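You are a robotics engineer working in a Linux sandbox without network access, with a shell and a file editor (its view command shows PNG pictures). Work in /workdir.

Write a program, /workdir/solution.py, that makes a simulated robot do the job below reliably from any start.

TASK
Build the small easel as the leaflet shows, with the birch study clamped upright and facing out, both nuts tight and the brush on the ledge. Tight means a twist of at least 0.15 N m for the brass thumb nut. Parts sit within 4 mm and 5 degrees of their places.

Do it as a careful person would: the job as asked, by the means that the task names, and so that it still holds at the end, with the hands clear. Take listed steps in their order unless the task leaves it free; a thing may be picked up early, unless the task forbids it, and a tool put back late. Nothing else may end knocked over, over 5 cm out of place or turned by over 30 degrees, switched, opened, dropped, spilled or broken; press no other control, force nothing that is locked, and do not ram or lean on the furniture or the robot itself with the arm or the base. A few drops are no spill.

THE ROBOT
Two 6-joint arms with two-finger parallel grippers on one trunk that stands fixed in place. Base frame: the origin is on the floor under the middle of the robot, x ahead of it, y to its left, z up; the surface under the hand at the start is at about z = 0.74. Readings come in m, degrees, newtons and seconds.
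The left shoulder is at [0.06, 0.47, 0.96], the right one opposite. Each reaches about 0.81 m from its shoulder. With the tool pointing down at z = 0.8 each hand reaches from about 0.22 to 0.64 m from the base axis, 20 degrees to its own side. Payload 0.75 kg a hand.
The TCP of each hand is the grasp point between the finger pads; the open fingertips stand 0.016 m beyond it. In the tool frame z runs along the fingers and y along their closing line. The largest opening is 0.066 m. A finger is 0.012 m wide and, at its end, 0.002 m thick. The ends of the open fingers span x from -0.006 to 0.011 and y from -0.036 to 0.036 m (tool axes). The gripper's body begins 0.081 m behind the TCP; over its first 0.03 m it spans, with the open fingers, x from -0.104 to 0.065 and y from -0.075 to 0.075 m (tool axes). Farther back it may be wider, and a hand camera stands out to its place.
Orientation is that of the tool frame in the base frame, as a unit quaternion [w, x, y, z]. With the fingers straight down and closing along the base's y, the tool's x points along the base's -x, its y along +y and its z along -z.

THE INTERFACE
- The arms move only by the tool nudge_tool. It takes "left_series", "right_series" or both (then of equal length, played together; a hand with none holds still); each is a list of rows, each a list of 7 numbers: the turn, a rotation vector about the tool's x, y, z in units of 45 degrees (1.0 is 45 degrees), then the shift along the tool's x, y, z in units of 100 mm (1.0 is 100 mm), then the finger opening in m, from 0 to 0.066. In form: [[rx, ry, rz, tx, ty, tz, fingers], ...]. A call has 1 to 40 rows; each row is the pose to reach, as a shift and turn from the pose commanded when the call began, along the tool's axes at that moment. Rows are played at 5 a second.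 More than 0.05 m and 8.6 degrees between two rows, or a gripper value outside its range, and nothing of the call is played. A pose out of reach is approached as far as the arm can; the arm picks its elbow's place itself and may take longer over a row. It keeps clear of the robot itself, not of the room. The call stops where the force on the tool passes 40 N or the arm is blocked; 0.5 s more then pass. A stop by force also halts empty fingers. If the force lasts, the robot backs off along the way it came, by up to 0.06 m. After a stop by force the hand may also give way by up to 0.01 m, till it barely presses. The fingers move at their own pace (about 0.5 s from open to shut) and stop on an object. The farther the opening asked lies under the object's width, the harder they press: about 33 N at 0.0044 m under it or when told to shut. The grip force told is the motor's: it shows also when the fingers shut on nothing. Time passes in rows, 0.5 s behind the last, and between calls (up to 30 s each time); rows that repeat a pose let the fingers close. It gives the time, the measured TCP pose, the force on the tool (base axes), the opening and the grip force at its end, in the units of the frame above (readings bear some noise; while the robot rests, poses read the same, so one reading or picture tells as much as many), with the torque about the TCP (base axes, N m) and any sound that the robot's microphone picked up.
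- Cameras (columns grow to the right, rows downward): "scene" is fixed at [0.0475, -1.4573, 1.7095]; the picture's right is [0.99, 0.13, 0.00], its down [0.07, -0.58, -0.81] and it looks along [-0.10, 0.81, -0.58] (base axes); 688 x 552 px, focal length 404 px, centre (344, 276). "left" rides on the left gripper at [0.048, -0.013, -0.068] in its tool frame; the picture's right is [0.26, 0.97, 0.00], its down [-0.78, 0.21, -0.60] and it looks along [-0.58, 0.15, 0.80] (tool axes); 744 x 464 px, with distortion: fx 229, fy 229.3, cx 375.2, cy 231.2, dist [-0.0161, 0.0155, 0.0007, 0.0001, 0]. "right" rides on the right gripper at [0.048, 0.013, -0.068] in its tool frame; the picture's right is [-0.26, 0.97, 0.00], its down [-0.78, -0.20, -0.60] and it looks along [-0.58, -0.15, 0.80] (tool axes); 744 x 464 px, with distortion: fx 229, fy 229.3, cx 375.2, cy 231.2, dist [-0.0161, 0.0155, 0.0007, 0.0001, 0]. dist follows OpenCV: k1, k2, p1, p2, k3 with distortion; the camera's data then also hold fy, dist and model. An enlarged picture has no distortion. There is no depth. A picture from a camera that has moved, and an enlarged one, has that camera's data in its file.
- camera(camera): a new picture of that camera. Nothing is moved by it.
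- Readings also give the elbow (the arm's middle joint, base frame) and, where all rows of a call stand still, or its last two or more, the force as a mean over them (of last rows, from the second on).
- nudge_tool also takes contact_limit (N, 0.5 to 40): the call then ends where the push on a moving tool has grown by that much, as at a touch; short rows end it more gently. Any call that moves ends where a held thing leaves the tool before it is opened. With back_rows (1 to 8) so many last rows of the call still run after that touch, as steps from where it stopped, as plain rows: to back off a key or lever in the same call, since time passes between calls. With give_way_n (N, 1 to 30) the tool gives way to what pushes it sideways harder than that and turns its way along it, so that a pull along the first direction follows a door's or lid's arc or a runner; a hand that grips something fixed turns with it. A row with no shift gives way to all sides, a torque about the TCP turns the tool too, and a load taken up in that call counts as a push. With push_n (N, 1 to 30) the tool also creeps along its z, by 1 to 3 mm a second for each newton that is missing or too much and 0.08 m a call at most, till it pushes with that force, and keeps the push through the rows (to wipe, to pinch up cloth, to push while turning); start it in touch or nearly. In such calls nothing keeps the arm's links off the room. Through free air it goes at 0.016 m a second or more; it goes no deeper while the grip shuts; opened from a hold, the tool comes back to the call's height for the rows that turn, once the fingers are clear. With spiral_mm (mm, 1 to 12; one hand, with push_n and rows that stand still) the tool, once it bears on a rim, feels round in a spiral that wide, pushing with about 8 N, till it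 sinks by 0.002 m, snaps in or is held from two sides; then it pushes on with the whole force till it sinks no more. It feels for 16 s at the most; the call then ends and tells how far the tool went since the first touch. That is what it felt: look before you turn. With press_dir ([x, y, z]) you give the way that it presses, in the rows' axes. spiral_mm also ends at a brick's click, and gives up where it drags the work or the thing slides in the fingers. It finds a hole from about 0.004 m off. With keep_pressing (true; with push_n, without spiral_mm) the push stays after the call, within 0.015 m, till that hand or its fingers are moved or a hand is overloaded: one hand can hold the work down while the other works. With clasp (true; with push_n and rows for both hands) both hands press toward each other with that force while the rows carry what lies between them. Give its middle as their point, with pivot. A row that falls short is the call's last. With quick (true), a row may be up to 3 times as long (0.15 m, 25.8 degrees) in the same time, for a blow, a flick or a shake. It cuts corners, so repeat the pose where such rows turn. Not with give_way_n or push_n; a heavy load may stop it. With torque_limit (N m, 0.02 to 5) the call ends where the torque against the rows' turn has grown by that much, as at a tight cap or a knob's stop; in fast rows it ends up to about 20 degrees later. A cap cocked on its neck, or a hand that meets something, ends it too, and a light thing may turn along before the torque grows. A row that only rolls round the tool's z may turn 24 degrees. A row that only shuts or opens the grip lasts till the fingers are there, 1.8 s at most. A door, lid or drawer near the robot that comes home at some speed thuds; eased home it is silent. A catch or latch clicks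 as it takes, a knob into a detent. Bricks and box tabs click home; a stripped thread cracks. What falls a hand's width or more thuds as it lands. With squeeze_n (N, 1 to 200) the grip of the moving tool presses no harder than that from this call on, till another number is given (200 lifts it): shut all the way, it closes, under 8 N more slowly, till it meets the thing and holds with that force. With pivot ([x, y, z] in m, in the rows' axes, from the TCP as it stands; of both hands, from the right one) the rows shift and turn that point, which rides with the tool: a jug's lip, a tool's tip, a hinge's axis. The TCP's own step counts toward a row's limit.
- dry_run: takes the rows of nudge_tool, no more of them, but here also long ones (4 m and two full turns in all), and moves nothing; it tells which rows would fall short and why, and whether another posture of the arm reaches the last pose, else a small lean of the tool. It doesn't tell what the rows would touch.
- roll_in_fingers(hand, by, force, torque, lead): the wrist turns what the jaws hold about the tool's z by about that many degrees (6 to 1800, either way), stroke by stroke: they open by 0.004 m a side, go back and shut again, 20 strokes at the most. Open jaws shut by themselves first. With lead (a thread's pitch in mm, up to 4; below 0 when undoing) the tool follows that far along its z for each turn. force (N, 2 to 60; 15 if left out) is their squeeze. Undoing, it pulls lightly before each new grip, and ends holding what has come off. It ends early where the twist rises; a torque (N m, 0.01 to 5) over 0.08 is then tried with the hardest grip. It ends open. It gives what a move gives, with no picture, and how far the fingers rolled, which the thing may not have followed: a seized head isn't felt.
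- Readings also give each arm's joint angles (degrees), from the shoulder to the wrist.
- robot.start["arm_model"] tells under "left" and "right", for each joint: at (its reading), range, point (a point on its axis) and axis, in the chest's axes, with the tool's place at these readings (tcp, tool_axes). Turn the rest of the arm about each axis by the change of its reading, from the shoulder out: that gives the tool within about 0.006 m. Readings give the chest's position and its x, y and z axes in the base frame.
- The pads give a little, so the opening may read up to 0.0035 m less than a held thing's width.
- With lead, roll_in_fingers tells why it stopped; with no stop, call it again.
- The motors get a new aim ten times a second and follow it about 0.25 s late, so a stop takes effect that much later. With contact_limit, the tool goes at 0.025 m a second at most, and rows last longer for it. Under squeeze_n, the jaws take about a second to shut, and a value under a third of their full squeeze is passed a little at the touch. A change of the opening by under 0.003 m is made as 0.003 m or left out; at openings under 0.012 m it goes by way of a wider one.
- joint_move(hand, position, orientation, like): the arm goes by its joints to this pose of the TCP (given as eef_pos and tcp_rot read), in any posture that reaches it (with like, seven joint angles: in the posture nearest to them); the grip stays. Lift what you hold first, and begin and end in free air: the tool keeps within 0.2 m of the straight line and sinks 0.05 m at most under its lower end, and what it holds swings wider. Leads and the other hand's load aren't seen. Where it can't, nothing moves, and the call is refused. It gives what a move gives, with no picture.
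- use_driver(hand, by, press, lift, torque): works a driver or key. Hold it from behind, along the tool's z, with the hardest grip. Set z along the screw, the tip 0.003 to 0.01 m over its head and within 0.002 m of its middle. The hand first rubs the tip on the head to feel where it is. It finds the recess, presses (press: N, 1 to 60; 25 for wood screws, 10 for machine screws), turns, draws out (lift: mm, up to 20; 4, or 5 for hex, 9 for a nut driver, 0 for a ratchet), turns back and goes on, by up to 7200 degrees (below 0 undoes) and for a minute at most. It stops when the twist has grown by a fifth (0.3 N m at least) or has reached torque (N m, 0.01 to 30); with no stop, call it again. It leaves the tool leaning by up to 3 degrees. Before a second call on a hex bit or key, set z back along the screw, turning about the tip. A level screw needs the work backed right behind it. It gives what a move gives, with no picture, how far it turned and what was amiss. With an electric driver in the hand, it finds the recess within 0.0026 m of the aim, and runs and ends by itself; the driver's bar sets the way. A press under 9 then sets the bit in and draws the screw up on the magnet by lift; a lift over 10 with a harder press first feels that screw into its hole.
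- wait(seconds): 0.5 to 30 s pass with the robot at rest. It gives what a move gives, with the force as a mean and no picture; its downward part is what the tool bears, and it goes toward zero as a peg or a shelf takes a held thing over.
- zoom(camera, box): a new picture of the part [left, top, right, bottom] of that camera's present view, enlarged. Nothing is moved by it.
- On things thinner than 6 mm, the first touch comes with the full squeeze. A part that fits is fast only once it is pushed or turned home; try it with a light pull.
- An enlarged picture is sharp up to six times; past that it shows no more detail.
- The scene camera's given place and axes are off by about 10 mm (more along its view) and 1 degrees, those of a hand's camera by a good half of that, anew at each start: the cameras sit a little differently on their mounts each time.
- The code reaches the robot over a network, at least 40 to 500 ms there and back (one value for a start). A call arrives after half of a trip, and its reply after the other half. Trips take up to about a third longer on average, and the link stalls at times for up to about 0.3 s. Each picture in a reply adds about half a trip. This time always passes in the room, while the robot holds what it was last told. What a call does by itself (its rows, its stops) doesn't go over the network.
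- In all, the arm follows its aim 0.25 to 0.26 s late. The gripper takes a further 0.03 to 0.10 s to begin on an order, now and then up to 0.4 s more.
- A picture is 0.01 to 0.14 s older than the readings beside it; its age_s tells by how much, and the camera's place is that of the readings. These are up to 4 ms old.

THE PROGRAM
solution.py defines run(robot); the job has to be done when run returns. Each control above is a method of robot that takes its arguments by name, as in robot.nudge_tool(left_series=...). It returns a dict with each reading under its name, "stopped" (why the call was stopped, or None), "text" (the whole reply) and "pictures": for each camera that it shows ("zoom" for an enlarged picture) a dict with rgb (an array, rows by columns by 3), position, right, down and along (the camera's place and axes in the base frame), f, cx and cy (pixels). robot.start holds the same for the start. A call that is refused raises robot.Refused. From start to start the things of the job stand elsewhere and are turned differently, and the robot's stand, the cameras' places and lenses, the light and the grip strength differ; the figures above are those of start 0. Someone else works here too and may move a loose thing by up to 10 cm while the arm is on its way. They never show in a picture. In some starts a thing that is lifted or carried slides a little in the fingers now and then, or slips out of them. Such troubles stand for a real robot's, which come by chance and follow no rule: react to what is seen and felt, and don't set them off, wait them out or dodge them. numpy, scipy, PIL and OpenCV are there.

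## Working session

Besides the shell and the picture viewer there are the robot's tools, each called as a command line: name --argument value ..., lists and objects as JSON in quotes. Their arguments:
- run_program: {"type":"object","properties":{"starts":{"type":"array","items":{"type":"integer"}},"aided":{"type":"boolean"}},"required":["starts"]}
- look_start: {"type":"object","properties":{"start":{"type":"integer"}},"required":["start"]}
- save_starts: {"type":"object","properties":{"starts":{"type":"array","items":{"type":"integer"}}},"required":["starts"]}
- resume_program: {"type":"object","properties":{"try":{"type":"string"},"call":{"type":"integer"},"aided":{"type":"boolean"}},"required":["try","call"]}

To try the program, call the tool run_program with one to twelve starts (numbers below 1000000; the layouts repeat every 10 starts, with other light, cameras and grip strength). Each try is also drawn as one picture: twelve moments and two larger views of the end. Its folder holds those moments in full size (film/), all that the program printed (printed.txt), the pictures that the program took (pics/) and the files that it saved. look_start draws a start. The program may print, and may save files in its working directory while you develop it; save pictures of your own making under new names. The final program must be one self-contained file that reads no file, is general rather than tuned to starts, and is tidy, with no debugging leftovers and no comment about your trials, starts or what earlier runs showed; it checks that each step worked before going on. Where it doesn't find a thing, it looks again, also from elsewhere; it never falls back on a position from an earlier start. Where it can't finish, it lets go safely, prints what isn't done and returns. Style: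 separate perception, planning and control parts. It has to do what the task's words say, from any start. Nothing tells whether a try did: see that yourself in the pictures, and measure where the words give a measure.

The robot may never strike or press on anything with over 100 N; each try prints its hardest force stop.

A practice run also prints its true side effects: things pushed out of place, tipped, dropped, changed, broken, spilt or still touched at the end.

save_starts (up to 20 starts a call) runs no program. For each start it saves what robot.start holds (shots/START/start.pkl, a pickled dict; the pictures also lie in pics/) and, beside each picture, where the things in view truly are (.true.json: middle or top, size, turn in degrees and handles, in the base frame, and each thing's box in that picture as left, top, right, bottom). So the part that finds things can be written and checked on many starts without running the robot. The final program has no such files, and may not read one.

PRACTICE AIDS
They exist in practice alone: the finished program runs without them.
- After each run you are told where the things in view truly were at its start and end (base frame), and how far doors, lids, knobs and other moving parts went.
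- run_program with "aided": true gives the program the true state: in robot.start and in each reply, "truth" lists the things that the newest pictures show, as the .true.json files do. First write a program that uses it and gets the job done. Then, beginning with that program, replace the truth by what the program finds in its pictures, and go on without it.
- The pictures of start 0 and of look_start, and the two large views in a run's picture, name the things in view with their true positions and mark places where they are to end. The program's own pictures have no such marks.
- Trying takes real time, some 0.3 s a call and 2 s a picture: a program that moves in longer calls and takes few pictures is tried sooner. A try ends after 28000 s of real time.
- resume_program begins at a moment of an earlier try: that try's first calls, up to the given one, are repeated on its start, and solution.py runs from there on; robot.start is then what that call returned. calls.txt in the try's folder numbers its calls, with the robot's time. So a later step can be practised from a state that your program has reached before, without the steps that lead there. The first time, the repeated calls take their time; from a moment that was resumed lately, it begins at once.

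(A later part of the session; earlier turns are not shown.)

```bash
cd /workdir; ls src backup; wc -l src/*.py; cat src/h_eyes.py
```

```text
backup:
src_0
src_1
src_10
src_11
src_12
src_13
src_14
src_2
src_3
src_4
src_5
src_6
src_7
src_8
src_9

src:
a_geometry.py
b_shape.py
c_parts.py
d_linkage.py
e_edges.py
f_tracker.py
g_finder.py
h_eyes.py
i_space.py
j_grasps.py
k_planner.py
m_arm.py
n_skills.py
o_seating.py
oa_dragging.py
ob_screwing.py
p_job.py
   135 src/a_geometry.py
   133 src/b_shape.py
   185 src/c_parts.py
    82 src/d_linkage.py
   222 src/e_edges.py
   138 src/f_tracker.py
   108 src/g_finder.py
   231 src/h_eyes.py
   164 src/i_space.py
   133 src/j_grasps.py
   415 src/k_planner.py
   194 src/m_arm.py
   213 src/n_skills.py
   111 src/o_seating.py
    78 src/oa_dragging.py
   104 src/ob_screwing.py
   264 src/p_job.py
  2910 total
# ============================================================================
# PERCEPTION 4: looking through the hands' cameras
# ============================================================================

FAIR, GOOD, SUPPORTED = 0.55, 0.76, 0.16


class Eyes:
    """Takes pictures, and brings what they show into the tracker."""

    def __init__(self, robot, tracker):
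        self.robot, self.tracker = robot, tracker
        self.lens = {side: Picture(robot.start["pictures"][side]) for side in SIDES}
        self.tint = {side: np.zeros(2) for side in SIDES}

    def picture(self, side, points=None):
        """A picture that is enlarged on some points of the room, or the whole view."""
        lens = self.lens[side]
        middle, half = lens.size / 2, lens.size / 2
        if points is not None:
            seen = apply(inv(self.tracker.place(side + " camera")), np.reshape(points, (-1, 3)))
            pixels = np.clip(lens.project(seen), 0, lens.size)
            low, high = pixels.min(axis=0) - 8, pixels.max(axis=0) + 8
            half = half * np.clip(((high - low) / lens.size).max(), 1 / 6, 1)
            middle = np.clip((low + high) / 2, half, lens.size - half)
        reply = self.robot.zoom(camera=side, box=[int(round(v)) for v in np.r_[middle - half, middle + half]])
        return Picture(reply["pictures"]["zoom"], self.tint[side])

    def bodies(self, side, without=()):
        """All that can hide a part from a camera: shapes and their poses in the camera's axes."""
        tracker, bodies = self.tracker, []
        for name in tracker.parts():
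            if name not in without:
                bodies.append((shape_of(name), tracker.place(name)))
        for arm in (side, OTHER[side]):
            bodies.append((finger_shadows(round(1000 * tracker.opening[arm])), tracker.place(arm)))
        frames = tracker.linkage(OTHER[side]).frames(tracker.angles(OTHER[side]))
        bodies += [(HANDS[OTHER[side]], frames[6]), (LINKS[1], frames[1]), (LINKS[2], frames[2])]
        back = inv(tracker.place(side + " camera"))
        return [(shape, back @ place) for shape, place in bodies]

    def shadows(self, side, name):
        return [solid for shape, place in self.bodies(side, (name,)) for solid in shape.solids_at(place, 0.0003)]

    def calibrate(self, side):
        """Learns how the camera is mounted from the ends of its own fingers."""
        tracker, camera = self.tracker, side + " camera"
        tips = finger_tips(tracker.opening[side])
        picture = self.picture(side, apply(tracker.place(side), tips.corners * [1.5, 1.25, 1]))
        fit = fit_shape(picture, tips, *tracker.belief(camera, side))
        if fit and fit.quality > GOOD:
            tracker.take(camera, side, fit)
            return True
        return False

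    def balance(self, side, picture):
        """Takes the board's colour as grey from now on."""
        grid = np.stack(np.meshgrid(*(np.linspace(-0.9, 0.9, 30) * half for half in BOARD_HALF), [0]), axis=-1).reshape(-1, 3)
        points = apply(self.tracker.belief(side + " camera", "board")[0], grid)
        points = points[(points[:, 2] > 0.05) & picture.contains(picture.project(points), 2)]
        points = points[~hidden(points, self.shadows(side, "board"))]
        if len(points) > 100:
            self.tint[side] = picture.tint = picture.tint + np.median(picture.hues(picture.sample(picture.project(points)[None])[0]), axis=1)

    def fit(self, side, picture, name, slack, move=np.eye(4)):
        prior, covariance = self.tracker.belief(side + " camera", name)
        return fit_shape(picture, shape_of(name), prior @ move, covariance + slack, self.shadows(side, name))

    def slips(self, name):
        """Long ways that a held part may have slid between the fingers or swung round them, in its own axes. The least come first."""
        pinch, shape = inv(self.tracker.local[name]) @ shift(*PINCH), shape_of(name)
        slides = 0.015 * np.array(list(itertools.product(range(-4, 5), repeat=3)))
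        lengths, inside = np.linalg.norm(slides, axis=1), np.all(np.abs(pinch[:3, 3] - slides - shape.centre) < shape.size / 2 + 0.004, axis=1)
        moves = [(length / 0.015, shift(*slide)) for slide, length in zip(slides[inside], lengths[inside])
                 if 0 < length < 0.064 and abs(slide @ pinch[:3, 1]) < 0.3 * length]
        moves += [(abs(steps) - 0.1, pinch @ ry(18 * steps) @ inv(pinch)) for steps in range(-4, 5) if steps]
        return [move for _, move in sorted(moves, key=lambda entry: entry[0])]

    def slacks(self, name):
        """How far a part may have got from where it was: left alone, after a touch, and after a slip or a push."""
        shape, tracker = shape_of(name), self.tracker
        parent = tracker.parent[name]
        if parent in SIDES:
            carry = adjoint(inv(tracker.local[name]) @ shift(*PINCH))
            widths = (0.1, 0.1), ((1.2, 0.2, 1.2), (0.6, 2, 0.6)), ((5, 1, 5), (4, 9, 3))
            return [carry @ spread(*width) @ carry.T for width in widths]
        if parent == "base" and kind(name) in ("upright", "mast"):
            carry = adjoint(shift(z=0.02))
            return [carry @ spread(*width) @ carry.T for width in ((0.02, 0.02), (0.3, 0.3), ((0.3, 0.3, 3), 2))]
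        if parent == "base":
            widths = (0.02, 0.02), (0.3, 0.3), (3, 3)
        elif name in ("base", "board"):
            widths = (0, 0), ((0.5, 0.5, 0), (0, 0, 0.2)), ((7, 7, 0), (0, 0, 4))
        else:
            widths = (0.02, 0.02), ((1.5, 1.5, 0.1), (0.1, 0.1, 1)), ((8, 8, 3), (5, 5, 8))
        return [shape.spread(*width, inv(tracker.place(name))) for width in widths]

    def measure(self, side, picture, name, touched=False):
        """Refines a part's pose, and tells whether the picture confirmed it. None where too little of the part is in view.
        A poor fit widens the search, but not on a mere glimpse of the base, whose edges are easily taken for those of the ledge.
        The hand that holds the study sees it edge on: that may refine its pose, but cannot tell whether it has slid."""
        def worth(fit):
            return fit.quality - 0.35 * (touched and name != "base" and fit.support < SUPPORTED)

        slacks, edge_on = self.slacks(name), name == "study" and self.tracker.parent[name] == side
        best, used = None if edge_on and touched else self.fit(side, picture, name, slacks[touched]), slacks[touched]
        if best is None or best.count < 12:
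            return None
        count, tries = best.count, []
        if worth(best) < (GOOD if touched else FAIR) and (name != "base" or count > 110) and not edge_on:
            tries.append((np.eye(4), 0 if touched else FAIR + 0.1, False))
        if touched and self.tracker.parent[name] in SIDES:
            tries += [(move, GOOD, True) for move in self.slips(name)]
        for move, least, slipped in tries:
            if not slipped or worth(best) < FAIR + 0.05:
                wide = self.fit(side, picture, name, slacks[2], move)
                if wide and worth(wide) > max(worth(best) + 0.1, least) and wide.count > 0.6 * count:
                    best, used = wide, slacks[2] * (25 if slipped else 1)
        sound = worth(best) > FAIR
        if sound:
            self.tracker.loosen(name, used)
            self.tracker.take(side + " camera", name, best)
        return sound and not edge_on

    def look(self, side, names, points, touched=()):
        """Measures the base and the named parts in a new picture of some points. Gives the parts that it showed."""
        picture = self.picture(side, points)
        names = [name for name in dict.fromkeys(["base", *names]) if self.tracker.knows(name)]
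        return {name for name in names if self.measure(side, picture, name, name in touched)}

    def whole(self, name, grow=0.008):
        """Points of the room that enclose a part."""
        shape = shape_of(name)
        corners = shape.corners.reshape(-1, 3)
        return apply(self.tracker.place(name), corners + np.sign(corners - shape.centre) * grow)

    def rest(self, name):
        """Tells the tracker that a part lies flat, where it seems to and is well on the board or, for the brush, on its rests."""
        tracker = self.tracker
        place = tracker.place(name)
        flat, middle = flat_near(name, place), middle_of(name, place)
        bearer, reach = np.eye(4), BOARD_HALF - min(0.03, shape_of(name).size.max() / 2)
        if name == "brush":
            bearer, reach, flat[2, 3] = RESTS, (0.008, 0.03), BOARD_TOP + REST_HEIGHT
        inside = name in ("base", "board") or np.all(np.abs(apply(inv(tracker.place("board") @ bearer), middle)[:2]) < reach)
        rise, tilt = middle[2] - middle_of(name, flat)[2], 12 if kind(name) == "nut" else 6
        if inside and (name == "base" or apart(flat, place)[1] < tilt and -0.015 < rise < 0.005):
            axes = pose(inv(flat), shape_of(name).centre)
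            tracker.assume("room", name, flat, spread((200, 200, 0.25), (0.12, 0.12, 200)), axes)

    def shown(self, side, covered, points):
        """Which points (camera axes) are in the camera's whole view, and not at a covered pixel."""
        pixels = self.lens[side].project(points)
        inside = self.lens[side].contains(pixels, 12) & (points[..., 2] > 0.02)
        columns, rows = np.moveaxis(pixels * inside[..., None], -1, 0).astype(int)
        return inside & ~covered[rows, columns]

    def identify(self, side, name, guesses, least):
        """Enlarges the spot of some guesses (poses in the room) and enters the one that fits, if any does."""
        tracker, shape, camera = self.tracker, shape_of(name), side + " camera"
        reach = np.array(list(itertools.product((-0.014, 0.014), repeat=3)))
        picture = self.picture(side, apply(guesses[0], shape.corners).reshape(-1, 1, 3) + reach)
        back, others = inv(tracker.place(camera)), self.shadows(side, name)
        doubt = shape.spread(8 if name == "base" else 3.5, 3 if shape.size.max() > 0.1 else 8)
        enough = FAIR + (0.07 if kind(name) == "nut" else 0.17)

        def best_of(places):
            fits = [fit_shape(picture, shape, back @ place, doubt, others) for place in places]
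            whole = [fit for fit in fits if fit and fit.count > (least - 0.25) * len(Outline(picture, shape, fit.place))]
            return max(whole, key=lambda fit: fit.quality, default=None)

        fit = best_of(guesses)
        if kind(name) == "nut" and not (fit and fit.quality > enough):
            fit = best_of(guesses + leaning_nuts(guesses[0]))
        if not (fit and fit.quality > enough):
            return False
        tracker.add(name, "room", tracker.place(camera) @ fit.place, shape.spread(40, 10))
        tracker.take(camera, name, fit)
        self.rest(name)
        return True

    def search(self, side, picture, name, covered, thorough):
        """Looks for a part anywhere in the whole view: lying in its usual way or, if thorough, in any.
        Gives the poses at which it may lie but does not show well enough."""
        tracker, camera, hints = self.tracker, self.tracker.place(side + " camera"), []
        solids = [solid for part in tracker.parts() if part not in ("board", name) and tracker.parent[part] != name
                  for solid in shape_of(part).solids_at(tracker.belief(side + " camera", part)[0])]
        if tracker.knows("board") and name not in STANDS:
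            solids += FITTINGS.solids_at(tracker.belief(side + " camera", "board")[0])
        zone = zone_over(tracker.place("board"), 0.12 if thorough else 0.03) if tracker.knows("board") else zone_over(IN_FRONT, 0.1)
        explained = covered | silhouette(picture, solids)
        guesses = candidates(picture, camera, name, explained, 4 if thorough else 1, zone)
        if name in STANDS:
            guesses = [tracker.place("board") @ stand for stand in STANDS[name]] + (guesses if thorough or name != "study" else [])
        if name in tracker.lost:
            guesses = guesses[:8] + [tracker.lost[name]] + guesses[8:]
        least = 0.6 if name == "base" else 0.75 if thorough else 0.9
        for _ in range(4 if thorough else 3 if name in tracker.lost else 2):
            near = [np.linalg.norm(middle_of(name, guess)[:2] - middle_of(name, guesses[0])[:2]) < 0.04 for guess in guesses]
            if guesses and self.shown(side, covered, apply(inv(camera) @ guesses[0], shape_of(name).point)).mean() < least:
                hints.append(guesses[0])
            elif guesses and self.identify(side, name, list(itertools.compress(guesses, near))[:8], least):
                return []
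            guesses = [guess for guess, tried in zip(guesses, near) if not tried]
        return hints[:1]

    def covered(self, side, own=False):
        """The pixels of the whole view that the robot covers, or only the camera's own hand."""
        bodies = self.bodies(side, self.tracker.parts())[:1 if own else None]
        return silhouette(self.lens[side], [solid for shape, place in bodies for solid in shape.solids_at(place)])

    def survey(self, side, wanted, thorough=False):
        """Measures all known parts in the whole view and searches it for the wanted ones.
        Gives points of the room that deserve a better look."""
        tracker, picture, hints = self.tracker, self.picture(side), []
        covered = self.covered(side)[:picture.size[1], :picture.size[0]]
        if not tracker.knows("base"):
            hints = [apply(place, SHAPES["base"].point) for place in self.search(side, picture, "base", covered, False)]
        if not tracker.knows("base"):
            return hints
        if not tracker.knows("board"):
            tracker.add("board", "room", tracker.place("base") @ BOARD_FROM_BASE, spread((12, 12, 0.05), (0.02, 0.02, 2)))
        self.balance(side, picture)
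        for name in ["base", "board"] + [name for name in tracker.children("room") if name not in ("base", "board")]:
            self.measure(side, picture, name)
        for name in wanted:
            if not tracker.knows(name):
                hints += [apply(place, shape_of(name).point) for place in self.search(side, picture, name, covered, thorough)]
        return hints
```

```bash
cd /workdir; cat dev/t65.py; cat dev/env.py; cat src/g_finder.py
```

```text
exec(open('/workdir/dev/env.py').read()); import re
# hub down against hub up, in the views in which a nut was identified
def both(run,n,name,after):
    side,pic,T=loadview(run,n); _,_,T2=loadview(run,after); E=offline_eyes(T,pic)
    if not T2.knows(name): return
    mid=middle_of(name,T2.place(name)); out=[]
    if abs(T2.place(name)[2,2])<.9: return
    for way in WAYS_TO_LIE['nut'][:2]:
        f=fit_shape(pic,SHAPES['nut'],inv(T.place(side+' camera'))@laid(name,way,*mid[:2]),SHAPES['nut'].spread(3.5,8),E.shadows(side,name)); out.append(f.quality if f else 0)
    return out
print('hub up',[np.round(both('039_start102',n,'nut 2',a),2).tolist() for n,a in((91,94),(787,791),(800,805),(826,829),(771,775),(807,809),(98,99),(813,815))])
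res=[]
for d in sorted(glob.glob('runs/03[69]_start*')):
    seen=set(); V=sorted(int(f[-8:-4]) for f in glob.glob(d+'/v*.pkl'))
    for l in open(d+'/log.txt'):
        if 'STEP 1' in l: break
        m=re.search(r'see (\d+) \w+ (nut \d) [\d.]+/\d+$',l.strip())
        if m and m.group(2) not in seen:
            seen.add(m.group(2)); n=int(m.group(1)); r=both(d[5:],n,m.group(2),V[V.index(n)+1])
            if r: res.append(np.round(r,2).tolist())
print('hub down',sorted(res,key=lambda r:r[0]-r[1]))
import pickle,time,json,sys,glob,os
for f in sorted(glob.glob('/workdir/src/*.py')): exec(compile(open(f).read(),f,'exec'))
exec(open('/workdir/dev/tools.py').read())
# ============================================================================
# PERCEPTION 3: searching a picture for a part that lies about
# ============================================================================

CELL = 0.0025
Zone = collections.namedtuple("Zone", "corner mask")


def silhouette(picture, solids, stride=4):
    """The pixels behind which one of some solids (camera axes) lies."""
    columns, rows = (np.arange(0, size, stride) + (stride - 1) / 2 for size in picture.size)
    rays = (np.stack(np.meshgrid(columns, rows), axis=-1).reshape(-1, 2) - picture.centre) / picture.f
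    mask = hidden(np.c_[rays, np.ones(len(rays))], solids).reshape(len(rows), -1).astype(np.uint8)
    mask = cv2.resize(cv2.dilate(mask, np.ones((3, 3), np.uint8)), None, fx=stride, fy=stride, interpolation=cv2.INTER_NEAREST)
    return mask[:picture.size[1], :picture.size[0]].astype(bool)


def evidence_of(picture, name, explained):
    """How far each pixel speaks for the part's colour. Hidden and explained pixels say little."""
    material = shape_of(name).material
    if material == "any":
        value = 1 - picture.looks_like("board", picture.rgb)
    else:
        value = picture.looks_like(material, picture.rgb)
    if material not in ("any", "teal"):
        warmth, greenness = picture.hues(picture.rgb)
        light = ramp(greenness / np.maximum(warmth, 0.1), -0.08, 0.06)
        value = value * (1 - 0.7 * light if material == "dark wood" else 0.3 + 0.7 * light)
    value = np.maximum(value, 0.3 * picture.looks_like("robot", picture.rgb))
    return np.where(explained, 0.15, value).astype(np.float32)


def from_above(picture, camera, image, zone, height):
    """An image as it would lie on a level plane over a zone: rows run along y and columns along x."""
    to_camera, size = inv(camera) @ shift(*zone.corner, height), zone.mask.shape[::-1]
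    lens = np.array([[picture.f, 0, picture.centre[0]], [0, picture.f, picture.centre[1]], [0, 0, 1]])
    mapping = lens @ to_camera[:3, [0, 1, 3]] @ np.diag([CELL, CELL, 1])
    image = cv2.GaussianBlur(image, (0, 0), max(0.5, 0.4 * CELL * picture.f / abs(camera[2, 3] - height)))
    plane = cv2.warpPerspective(image, mapping, size, flags=cv2.INTER_LINEAR | cv2.WARP_INVERSE_MAP, borderValue=0.15)
    columns, rows = np.meshgrid(*map(np.arange, size))
    seen = (mapping[2, 0] * columns + mapping[2, 1] * rows + mapping[2, 2] > 0.02) & zone.mask
    return np.where(seen, plane, 0.15).astype(np.float32)


@functools.lru_cache(maxsize=None)
def footprint(part, way, yaw):
    """A template that rewards the footprint of a lying part and punishes a band round it."""
    shape, fine = SHAPES[part], 3
    half = int(np.linalg.norm(shape.size) / 2 / CELL) + 6
    inside = np.zeros((fine * (2 * half + 1),) * 2, np.uint8)
    if part == "nut":
        cv2.circle(inside, (len(inside) // 2,) * 2, int(0.45 * shape.size[0] / CELL * fine), 1, -1)
    else:
        coloured = shape.corners[:-1] if part == "brush" else shape.corners
        for corners in apply(laid(part, rz(yaw) @ WAYS_TO_LIE[part][way]), coloured):
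            cv2.fillConvexPoly(inside, cv2.convexHull(np.rint(corners[:, :2] / CELL * fine + len(inside) // 2).astype(np.int32)), 1)
    away = cv2.distanceTransform(1 - inside, cv2.DIST_L2, 3) * CELL / fine
    band = (away > 0.004) & (away < 0.011)
    template = (inside / inside.sum() - 0.7 * band / band.sum()).astype(np.float32)
    return cv2.resize(template, (2 * half + 1,) * 2, interpolation=cv2.INTER_AREA) * fine ** 2


def candidates(picture, camera, name, explained, ways, zone):
    """Poses in the room at which the part may lie, in one of its first few ways. The best come first."""
    part, evidence, found = kind(name), evidence_of(picture, name, explained), []
    count = 1 if part == "nut" else 4 * int(max(9, 90 * SHAPES[part].size.max()))
    for number, way in enumerate(WAYS_TO_LIE[part][:ways]):
        raised = 0.006 * (part == "brush")
        height = 2 * (middle_of(part, laid(part, way))[2] - BOARD_TOP)
        low, high = (from_above(picture, camera, evidence, zone, BOARD_TOP + raised + share * height) for share in (0.2, 0.6))
        plane, peaks = np.minimum(low, high), []
        for yaw in np.arange(count) * 360 / count:
            score = cv2.filter2D(plane, -1, footprint(part, number, yaw), borderType=cv2.BORDER_CONSTANT)
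            for _ in range(3):
                _, best, _, cell = cv2.minMaxLoc(score)
                peaks.append((best, yaw, zone.corner + CELL * np.array(cell)))
                cv2.circle(score, cell, 10, 0, -1)
        kept = []
        for best, yaw, spot in sorted(peaks, key=lambda peak: -peak[0]):
            if best > 0.42 and all(np.linalg.norm(spot - other) > 0.04 or abs(wrap(yaw - turned)) > 50 for _, turned, other in kept):
                kept.append((best, yaw, spot))
        found += [(best, shift(z=raised) @ laid(part, rz(yaw) @ way, *spot)) for best, yaw, spot in kept]
    return [place for _, place in sorted(found, key=lambda entry: -entry[0])]


def zone_over(board, margin):
    """The search cells on a board's pose and up to margin round it."""
    half = np.abs(board[:2, :2]) @ (BOARD_HALF + margin)
    cells = np.stack(np.meshgrid(*(np.arange(-size, size, CELL) for size in half)), axis=-1)
    return Zone(board[:2, 3] - half, np.all(np.abs(cells @ board[:2, :2]) < BOARD_HALF + margin, axis=-1))


def leaning_nuts(place):
    """A nut that rolled off the board's edge may lean any way."""
    middle = middle_of("nut", place)
    turns = [rz(yaw) @ ry(tilt) for tilt in (30, 55, 80, 105, 130) for yaw in range(0, 360, 30)] + [rx(180)]
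    return [pose(rotation, middle - 0.003 * EZ) @ shift(*-SHAPES["nut"].centre) for rotation in turns]


def flat_near(name, place):
    """The nearest pose in which the part lies flat on the board."""
    up = place[2, :3]
    on_rim = kind(name) == "nut" and abs(up[2]) < 0.7
    axis = place[:3, :3] @ unit(up * ((1, 1, 0) if on_rim else np.abs(up) == np.abs(up).max()))
    level = turn(unit(np.cross(axis, EZ)) * angle_between(axis, EZ)) @ place
    return laid(name, level, *middle_of(name, place)[:2])
```

```bash
cd /workdir; sed -i "s/^print('hub up'.*/print('hub up',[np.round(r,2).tolist() for r in (both('039_start102',n,'nut 2',a) for n,a in ((91,94),(787,791),(800,805),(826,829),(771,775),(807,809),(98,99),(813,815))) if r])/" dev/t65.py; timeout 500 python dev/t65.py; cat src/e_edges.py
```

```text
hub up [[0.62, 0.77], [0.72, 0.73], [0.57, 0.66], [0.65, 0.68], [0.6, 0.84], [0.6, 0.61], [0.62, 0.61]]
hub down [[0.71, 0.56], [0.63, 0.46], [0.66, 0.49], [0.73, 0.5], [0.76, 0.52], [0.74, 0.46], [0.78, 0.5], [0.76, 0.48], [0.79, 0.51], [0.74, 0.45], [0.79, 0.5], [0.79, 0.5], [0.84, 0.54], [0.83, 0.53], [0.87, 0.57], [0.82, 0.51], [0.8, 0.49], [0.83, 0.51], [0.89, 0.56], [0.85, 0.5], [0.82, 0.47], [0.85, 0.5], [0.85, 0.5], [0.82, 0.47], [0.83, 0.47], [0.86, 0.5], [0.85, 0.48], [0.7, 0.31], [0.79, 0.4], [0.88, 0.48], [1.0, 0.59], [0.9, 0.47], [0.93, 0.5], [0.87, 0.42], [0.93, 0.45], [0.81, 0.33], [0.93, 0.44], [0.95, 0.45], [0.94, 0.43], [0.84, 0.32], [0.96, 0.41], [0.95, 0.35]]
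# ============================================================================
# PERCEPTION 1: fitting a shape's edges to a picture
# ============================================================================


def ramp(value, low, high):
    return np.clip((value - low) / (high - low), 0.0, 1.0)


class Picture:
    """An undistorted picture with its pinhole model."""

    def __init__(self, data, tint=(0.0, 0.0)):
        self.f, self.centre = float(data["f"]), np.array([data["cx"], data["cy"]], float) - 0.5
        self.rgb = cv2.GaussianBlur(np.ascontiguousarray(data["rgb"], np.float32), (0, 0), 0.7)
        self.size = np.array(self.rgb.shape[1::-1])
        self.tint = np.array(tint, float)
        self.black = 0.25 * float(np.percentile(self.rgb[::4, ::4].max(axis=2), 90))

    def project(self, points):
        return points[..., :2] / np.maximum(points[..., 2:], 1e-4) * self.f + self.centre

    def contains(self, pixels, margin=0):
        return np.all((pixels >= margin) & (pixels <= self.size - 1 - margin), axis=-1)

    def sample(self, pixels):
        """Colours at a two-dimensional array of pixels."""
        return cv2.remap(self.rgb, pixels.astype(np.float32), None, cv2.INTER_LINEAR, borderMode=cv2.BORDER_REPLICATE)

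    def hues(self, colours):
        """Warmth and greenness, both zero for the work board's grey."""
        red, green, blue = np.moveaxis(np.log(colours + 6.0), -1, 0)
        return red - blue - self.tint[0], green - (red + blue) / 2 - self.tint[1]

    def looks_like(self, material, colours):
        """How well colours suit a material, from 0 to 1."""
        warmth, greenness = self.hues(colours)
        lit = ramp(colours.max(axis=-1), 0.6 * self.black, 1.3 * self.black)
        if material == "wood":
            return ramp(warmth, 0.18, 0.36)
        if material == "dark wood":
            return ramp(warmth, 0.1, 0.24)
        if material == "brass":
            return np.maximum(ramp(warmth, 0.2, 0.4), ramp(colours[..., 0], 215, 235))
        if material == "teal":
            return ramp(-warmth, 0.2, 0.45) * ramp(greenness, 0.03, 0.15)
        if material == "board":
            return ramp(-np.abs(warmth), -0.25, -0.13) * ramp(-np.abs(greenness), -0.12, -0.07) * lit
        if material == "finger":
            return ramp(-colours.max(axis=-1), -2.4 * self.black, -1.4 * self.black) * ramp(-np.abs(warmth), -0.6, -0.4)
        if material == "robot":
            return (1 - lit) * ramp(-warmth, -0.45, -0.3)
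        return np.ones_like(warmth)


def hidden(points, solids):
    """Which points (camera axes) lie behind one of the convex solids (planes, camera axes)."""
    result = np.zeros(len(points), bool)
    for planes, centre, radius in solids:
        along = np.clip(points @ centre / np.einsum("ij,ij->i", points, points), 0, 1)
        near = np.flatnonzero(~result & (np.linalg.norm(points * along[:, None] - centre, axis=1) < radius))
        if len(near):
            rate = points[near] @ planes[:, :3].T
            rate[np.abs(rate) < 1e-9] = 1e-9
            reach = planes[:, 3] / rate
            enter = np.where(rate < 0, reach, 0.0).max(axis=1)
            leave = np.where(rate > 0, reach, 1.0).min(axis=1)
            result[near] = enter < leave
    return result


class Outline:
    """The edge points of a shape that a picture should show, at one pose of the shape."""

    def __init__(self, picture, shape, place, others=(), spacing=4.0):
        self.picture, self.shape = picture, shape
        eye = inv(place)[:3, 3]
        local, outward, against_air, seen = shape.contour(eye)
        points = apply(place, local)
        pixels = picture.project(points)
        ahead = picture.project(points + shape.direction @ place[:3, :3].T * 1e-4) - pixels
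        pace = np.linalg.norm(ahead, axis=1) * shape.pitch / 1e-4
        stride = np.maximum(1, np.round(spacing / np.maximum(pace, 0.05))).astype(int)
        seen &= (points[:, 2] > 0.012) & picture.contains(pixels, 4) & (shape.rank % stride == stride // 2)
        index = np.flatnonzero(seen)
        index = index[~hidden(points[index], list(others) + shape.solids_at(place))]
        self.index, self.pixels, self.points = index, pixels[index], points[index]
        self.against_air, self.edge = against_air[index], shape.edge[index]
        self.tangent = unit(ahead[index])
        normal = self.tangent[:, ::-1] * [1, -1]
        out = picture.project(self.points + outward[index] @ place[:3, :3].T * 1e-4) - self.pixels
        self.normal = normal * np.where(np.einsum("ij,ij->i", normal, out) < 0, -1, 1)[:, None]
        depth = self.points[:, 2:]
        slope = np.c_[self.normal, -np.einsum("ij,ij->i", self.normal, self.points[:, :2] / depth)]
        slope = (slope * picture.f / depth) @ place[:3, :3]
        self.jacobian = np.c_[slope, np.cross(local[index], slope)]
        self.scale = picture.f / depth[:, 0]

    def __len__(self):
        return len(self.index)

    def search(self, reach, keep=4):
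        """Finds the best steps in colour within reach pixels across each point."""
        picture, offsets = self.picture, np.arange(-reach - 4, reach + 5)
        line = self.pixels[:, None] + offsets[None, :, None] * self.normal[:, None]
        colours = sum(picture.sample(line + s * self.tangent[:, None]) for s in (-1.5, 0, 1.5)) / 3
        change = colours[:, 2:] - colours[:, :-2]
        grey = change.mean(axis=2)
        size = np.sqrt(grey ** 2 + 1.5 * ((change - grey[..., None]) ** 2).sum(axis=2))
        before, here, after = size[:, 2:-4], size[:, 3:-3], size[:, 4:-2]
        inner = (colours[:, 1:-7] + colours[:, 2:-6]) / 2
        outer = (colours[:, 6:-2] + colours[:, 7:-1]) / 2
        contrast = here / (colours[:, 4:-4].mean(axis=2) + 30)
        score = ramp(contrast, 0.02, 0.09) * (0.75 + 0.25 * ramp(contrast, 0.09, 0.3))
        score *= (here >= before) & (here > after) & picture.contains(line[:, 4:-4], 2)
        material = self.shape.material
        inside, outside = picture.looks_like(material, inner), picture.looks_like(material, outer)
        if material == "finger":
            score *= inside * ramp(outer.mean(axis=2) / (inner.mean(axis=2) + 3), 1.15, 1.6)
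        elif material != "any":
            beyond = 0.1 if material == "board" else 0.55
            score *= inside * np.where(self.against_air[:, None], 1 - (1 - beyond) * outside, 0.4 + 0.6 * outside)
        if material not in ("finger", "any", "teal"):
            score *= 1 - 0.7 * picture.looks_like("robot", outer)
        fine = 0.5 * (before - after) / np.minimum(before - 2 * here + after, -1e-6)
        best = np.argsort(-score, axis=1)[:, :keep]
        self.offset = np.take_along_axis(offsets[4:-4] + np.clip(fine, -0.5, 0.5), best, axis=1)
        self.score = np.take_along_axis(score, best, axis=1)
        return self

    def match(self, twist, tolerance):
        """For each point the nearest step's offset, and how well it agrees."""
        miss = self.offset - (self.jacobian @ twist)[:, None]
        width = np.hypot(tolerance, self.scale * self.shape.slack[self.index])[:, None]
        agree = self.score * np.exp(-0.5 * (miss / width) ** 2)
        best = agree.argmax(axis=1)[:, None]
        return np.take_along_axis(self.offset, best, axis=1)[:, 0], np.take_along_axis(agree, best, axis=1)[:, 0]

    def weights(self, agree):
        """Inverse variances; the points of one edge share its error."""
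        count = np.bincount(self.edge, agree)[self.edge]
        shared = 0.25 ** 2 + (self.scale * self.shape.slack[self.index]) ** 2
        return agree / (0.5 ** 2 + count * shared)

    def guesses(self, root, reach, rng):
        """Twists that explain the steps well, drawn from the covariance root @ root.T."""
        basis, grid = self.jacobian @ root, np.arange(-reach, reach + 1)
        rows = np.arange(len(self))[:: max(1, len(self) // 160)]
        basis, miss = basis[rows], self.offset[rows, :, None] - grid
        width = max(1.5, reach / 8)
        trials = rng.normal(size=(2500, 6)) * 1.2
        trials[0] = 0
        curvature = basis.T @ basis / len(rows)
        while True:
            table = (self.score[rows, :, None] * np.exp(-0.5 * (miss / width) ** 2)).max(axis=1)
            table[:, [0, -1]] = 0
            at = np.clip(np.rint(trials @ basis.T), -reach, reach).astype(int) + reach
            value = table[np.arange(len(rows)), at].mean(axis=1) - 0.004 * (trials ** 2).sum(axis=1)
            order = np.argsort(-value)[:300]
            moves, leaders = trials[order] @ basis.T, []
            free = np.ones(len(order), bool)
            while free.any() and len(leaders) < 12:
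                first = np.flatnonzero(free)[0]
                leaders.append(trials[order[first]])
                free &= np.sqrt(((moves - moves[first]) ** 2).mean(axis=1)) > 1.5 * width
            if width <= 1.5:
                return [root @ leader for leader in leaders[:3]]
            step = np.linalg.cholesky(np.linalg.inv(np.eye(6) * 2 + curvature * 4 / width ** 2))
            noise = rng.normal(size=(len(leaders), 150, 6)) @ step.T
            noise[:, 0] = 0
            trials = (np.array(leaders)[:, None] + noise).reshape(-1, 6)
            width = max(1.5, width * 0.65)


class Fit:
    """A shape's pose in a camera's axes, as the edges and a prior guess give it. quality is the share of the edges
    that were found, and support that share for the way of moving that they confirm least."""

    def __init__(self, picture, shape, prior, covariance, others, start, tolerances):
        self.place, self.quality, self.support, self.count, self.value = start, 0.0, 0.0, 0, -1.0
        stiffness = np.linalg.inv(covariance)
        for tolerance in tolerances:
            self.outline = outline = Outline(picture, shape, self.place, others)
            self.count = len(outline)
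            if self.count < 6:
                return
            outline.search(int(3 + 2 * tolerance))
            back, twist = to_twist(inv(self.place) @ prior), np.zeros(6)
            for _ in range(4):
                offset, agree = outline.match(twist, tolerance)
                weighted = outline.jacobian.T * outline.weights(agree)
                self.information, pull = weighted @ outline.jacobian, weighted @ offset
                twist = np.linalg.solve(self.information + stiffness, pull + stiffness @ back)
            self.place = self.place @ from_twist(twist)
            self.pull = pull - self.information @ twist
        self.agree = np.minimum(1.25 * outline.match(twist, 1.0)[1], 1)
        self.quality = float(np.average(self.agree, weights=np.bincount(outline.edge)[outline.edge] ** -0.4))
        self.value = self.quality - 0.003 * float((twist - back) @ stiffness @ (twist - back))
        weighted, floor = outline.jacobian.T * outline.weights(np.ones(self.count)), np.linalg.inv(shape.spread(1.5, 2))
        borne = (weighted * self.agree) @ outline.jacobian
        self.support = float(np.linalg.eigvals(np.linalg.solve(weighted @ outline.jacobian + floor, borne + floor)).real.min())


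def fit_shape(picture, shape, prior, covariance, others=()):
    """The best Fit near the prior pose, or None where too little of the shape is in view."""
    outline = Outline(picture, shape, prior, others)
    if len(outline) < 8:
        return None
    covariance = covariance + spread(0.02, 0.005)
    root = np.linalg.cholesky(covariance)
    doubt = float(np.percentile(np.linalg.norm(outline.jacobian @ root, axis=1), 80))
    if doubt < 1.2:
        fits = [Fit(picture, shape, prior, covariance, others, prior, (1.8, 0.9))]
    else:
        reach = int(min(3 * doubt + 4, 70))
        twists = outline.search(reach, keep=6).guesses(root, reach, np.random.default_rng(0))
        steps = (4.0, 2.5, 1.5, 0.9) if doubt > 5 else (2.5, 1.5, 0.9)
        fits = [Fit(picture, shape, prior, covariance, others, prior @ from_twist(t), steps) for t in twists]
    best = max(fits, key=lambda fit: fit.value * min(1.0, fit.count / (0.7 * len(outline))))
    return best if best.count >= 6 else None
```

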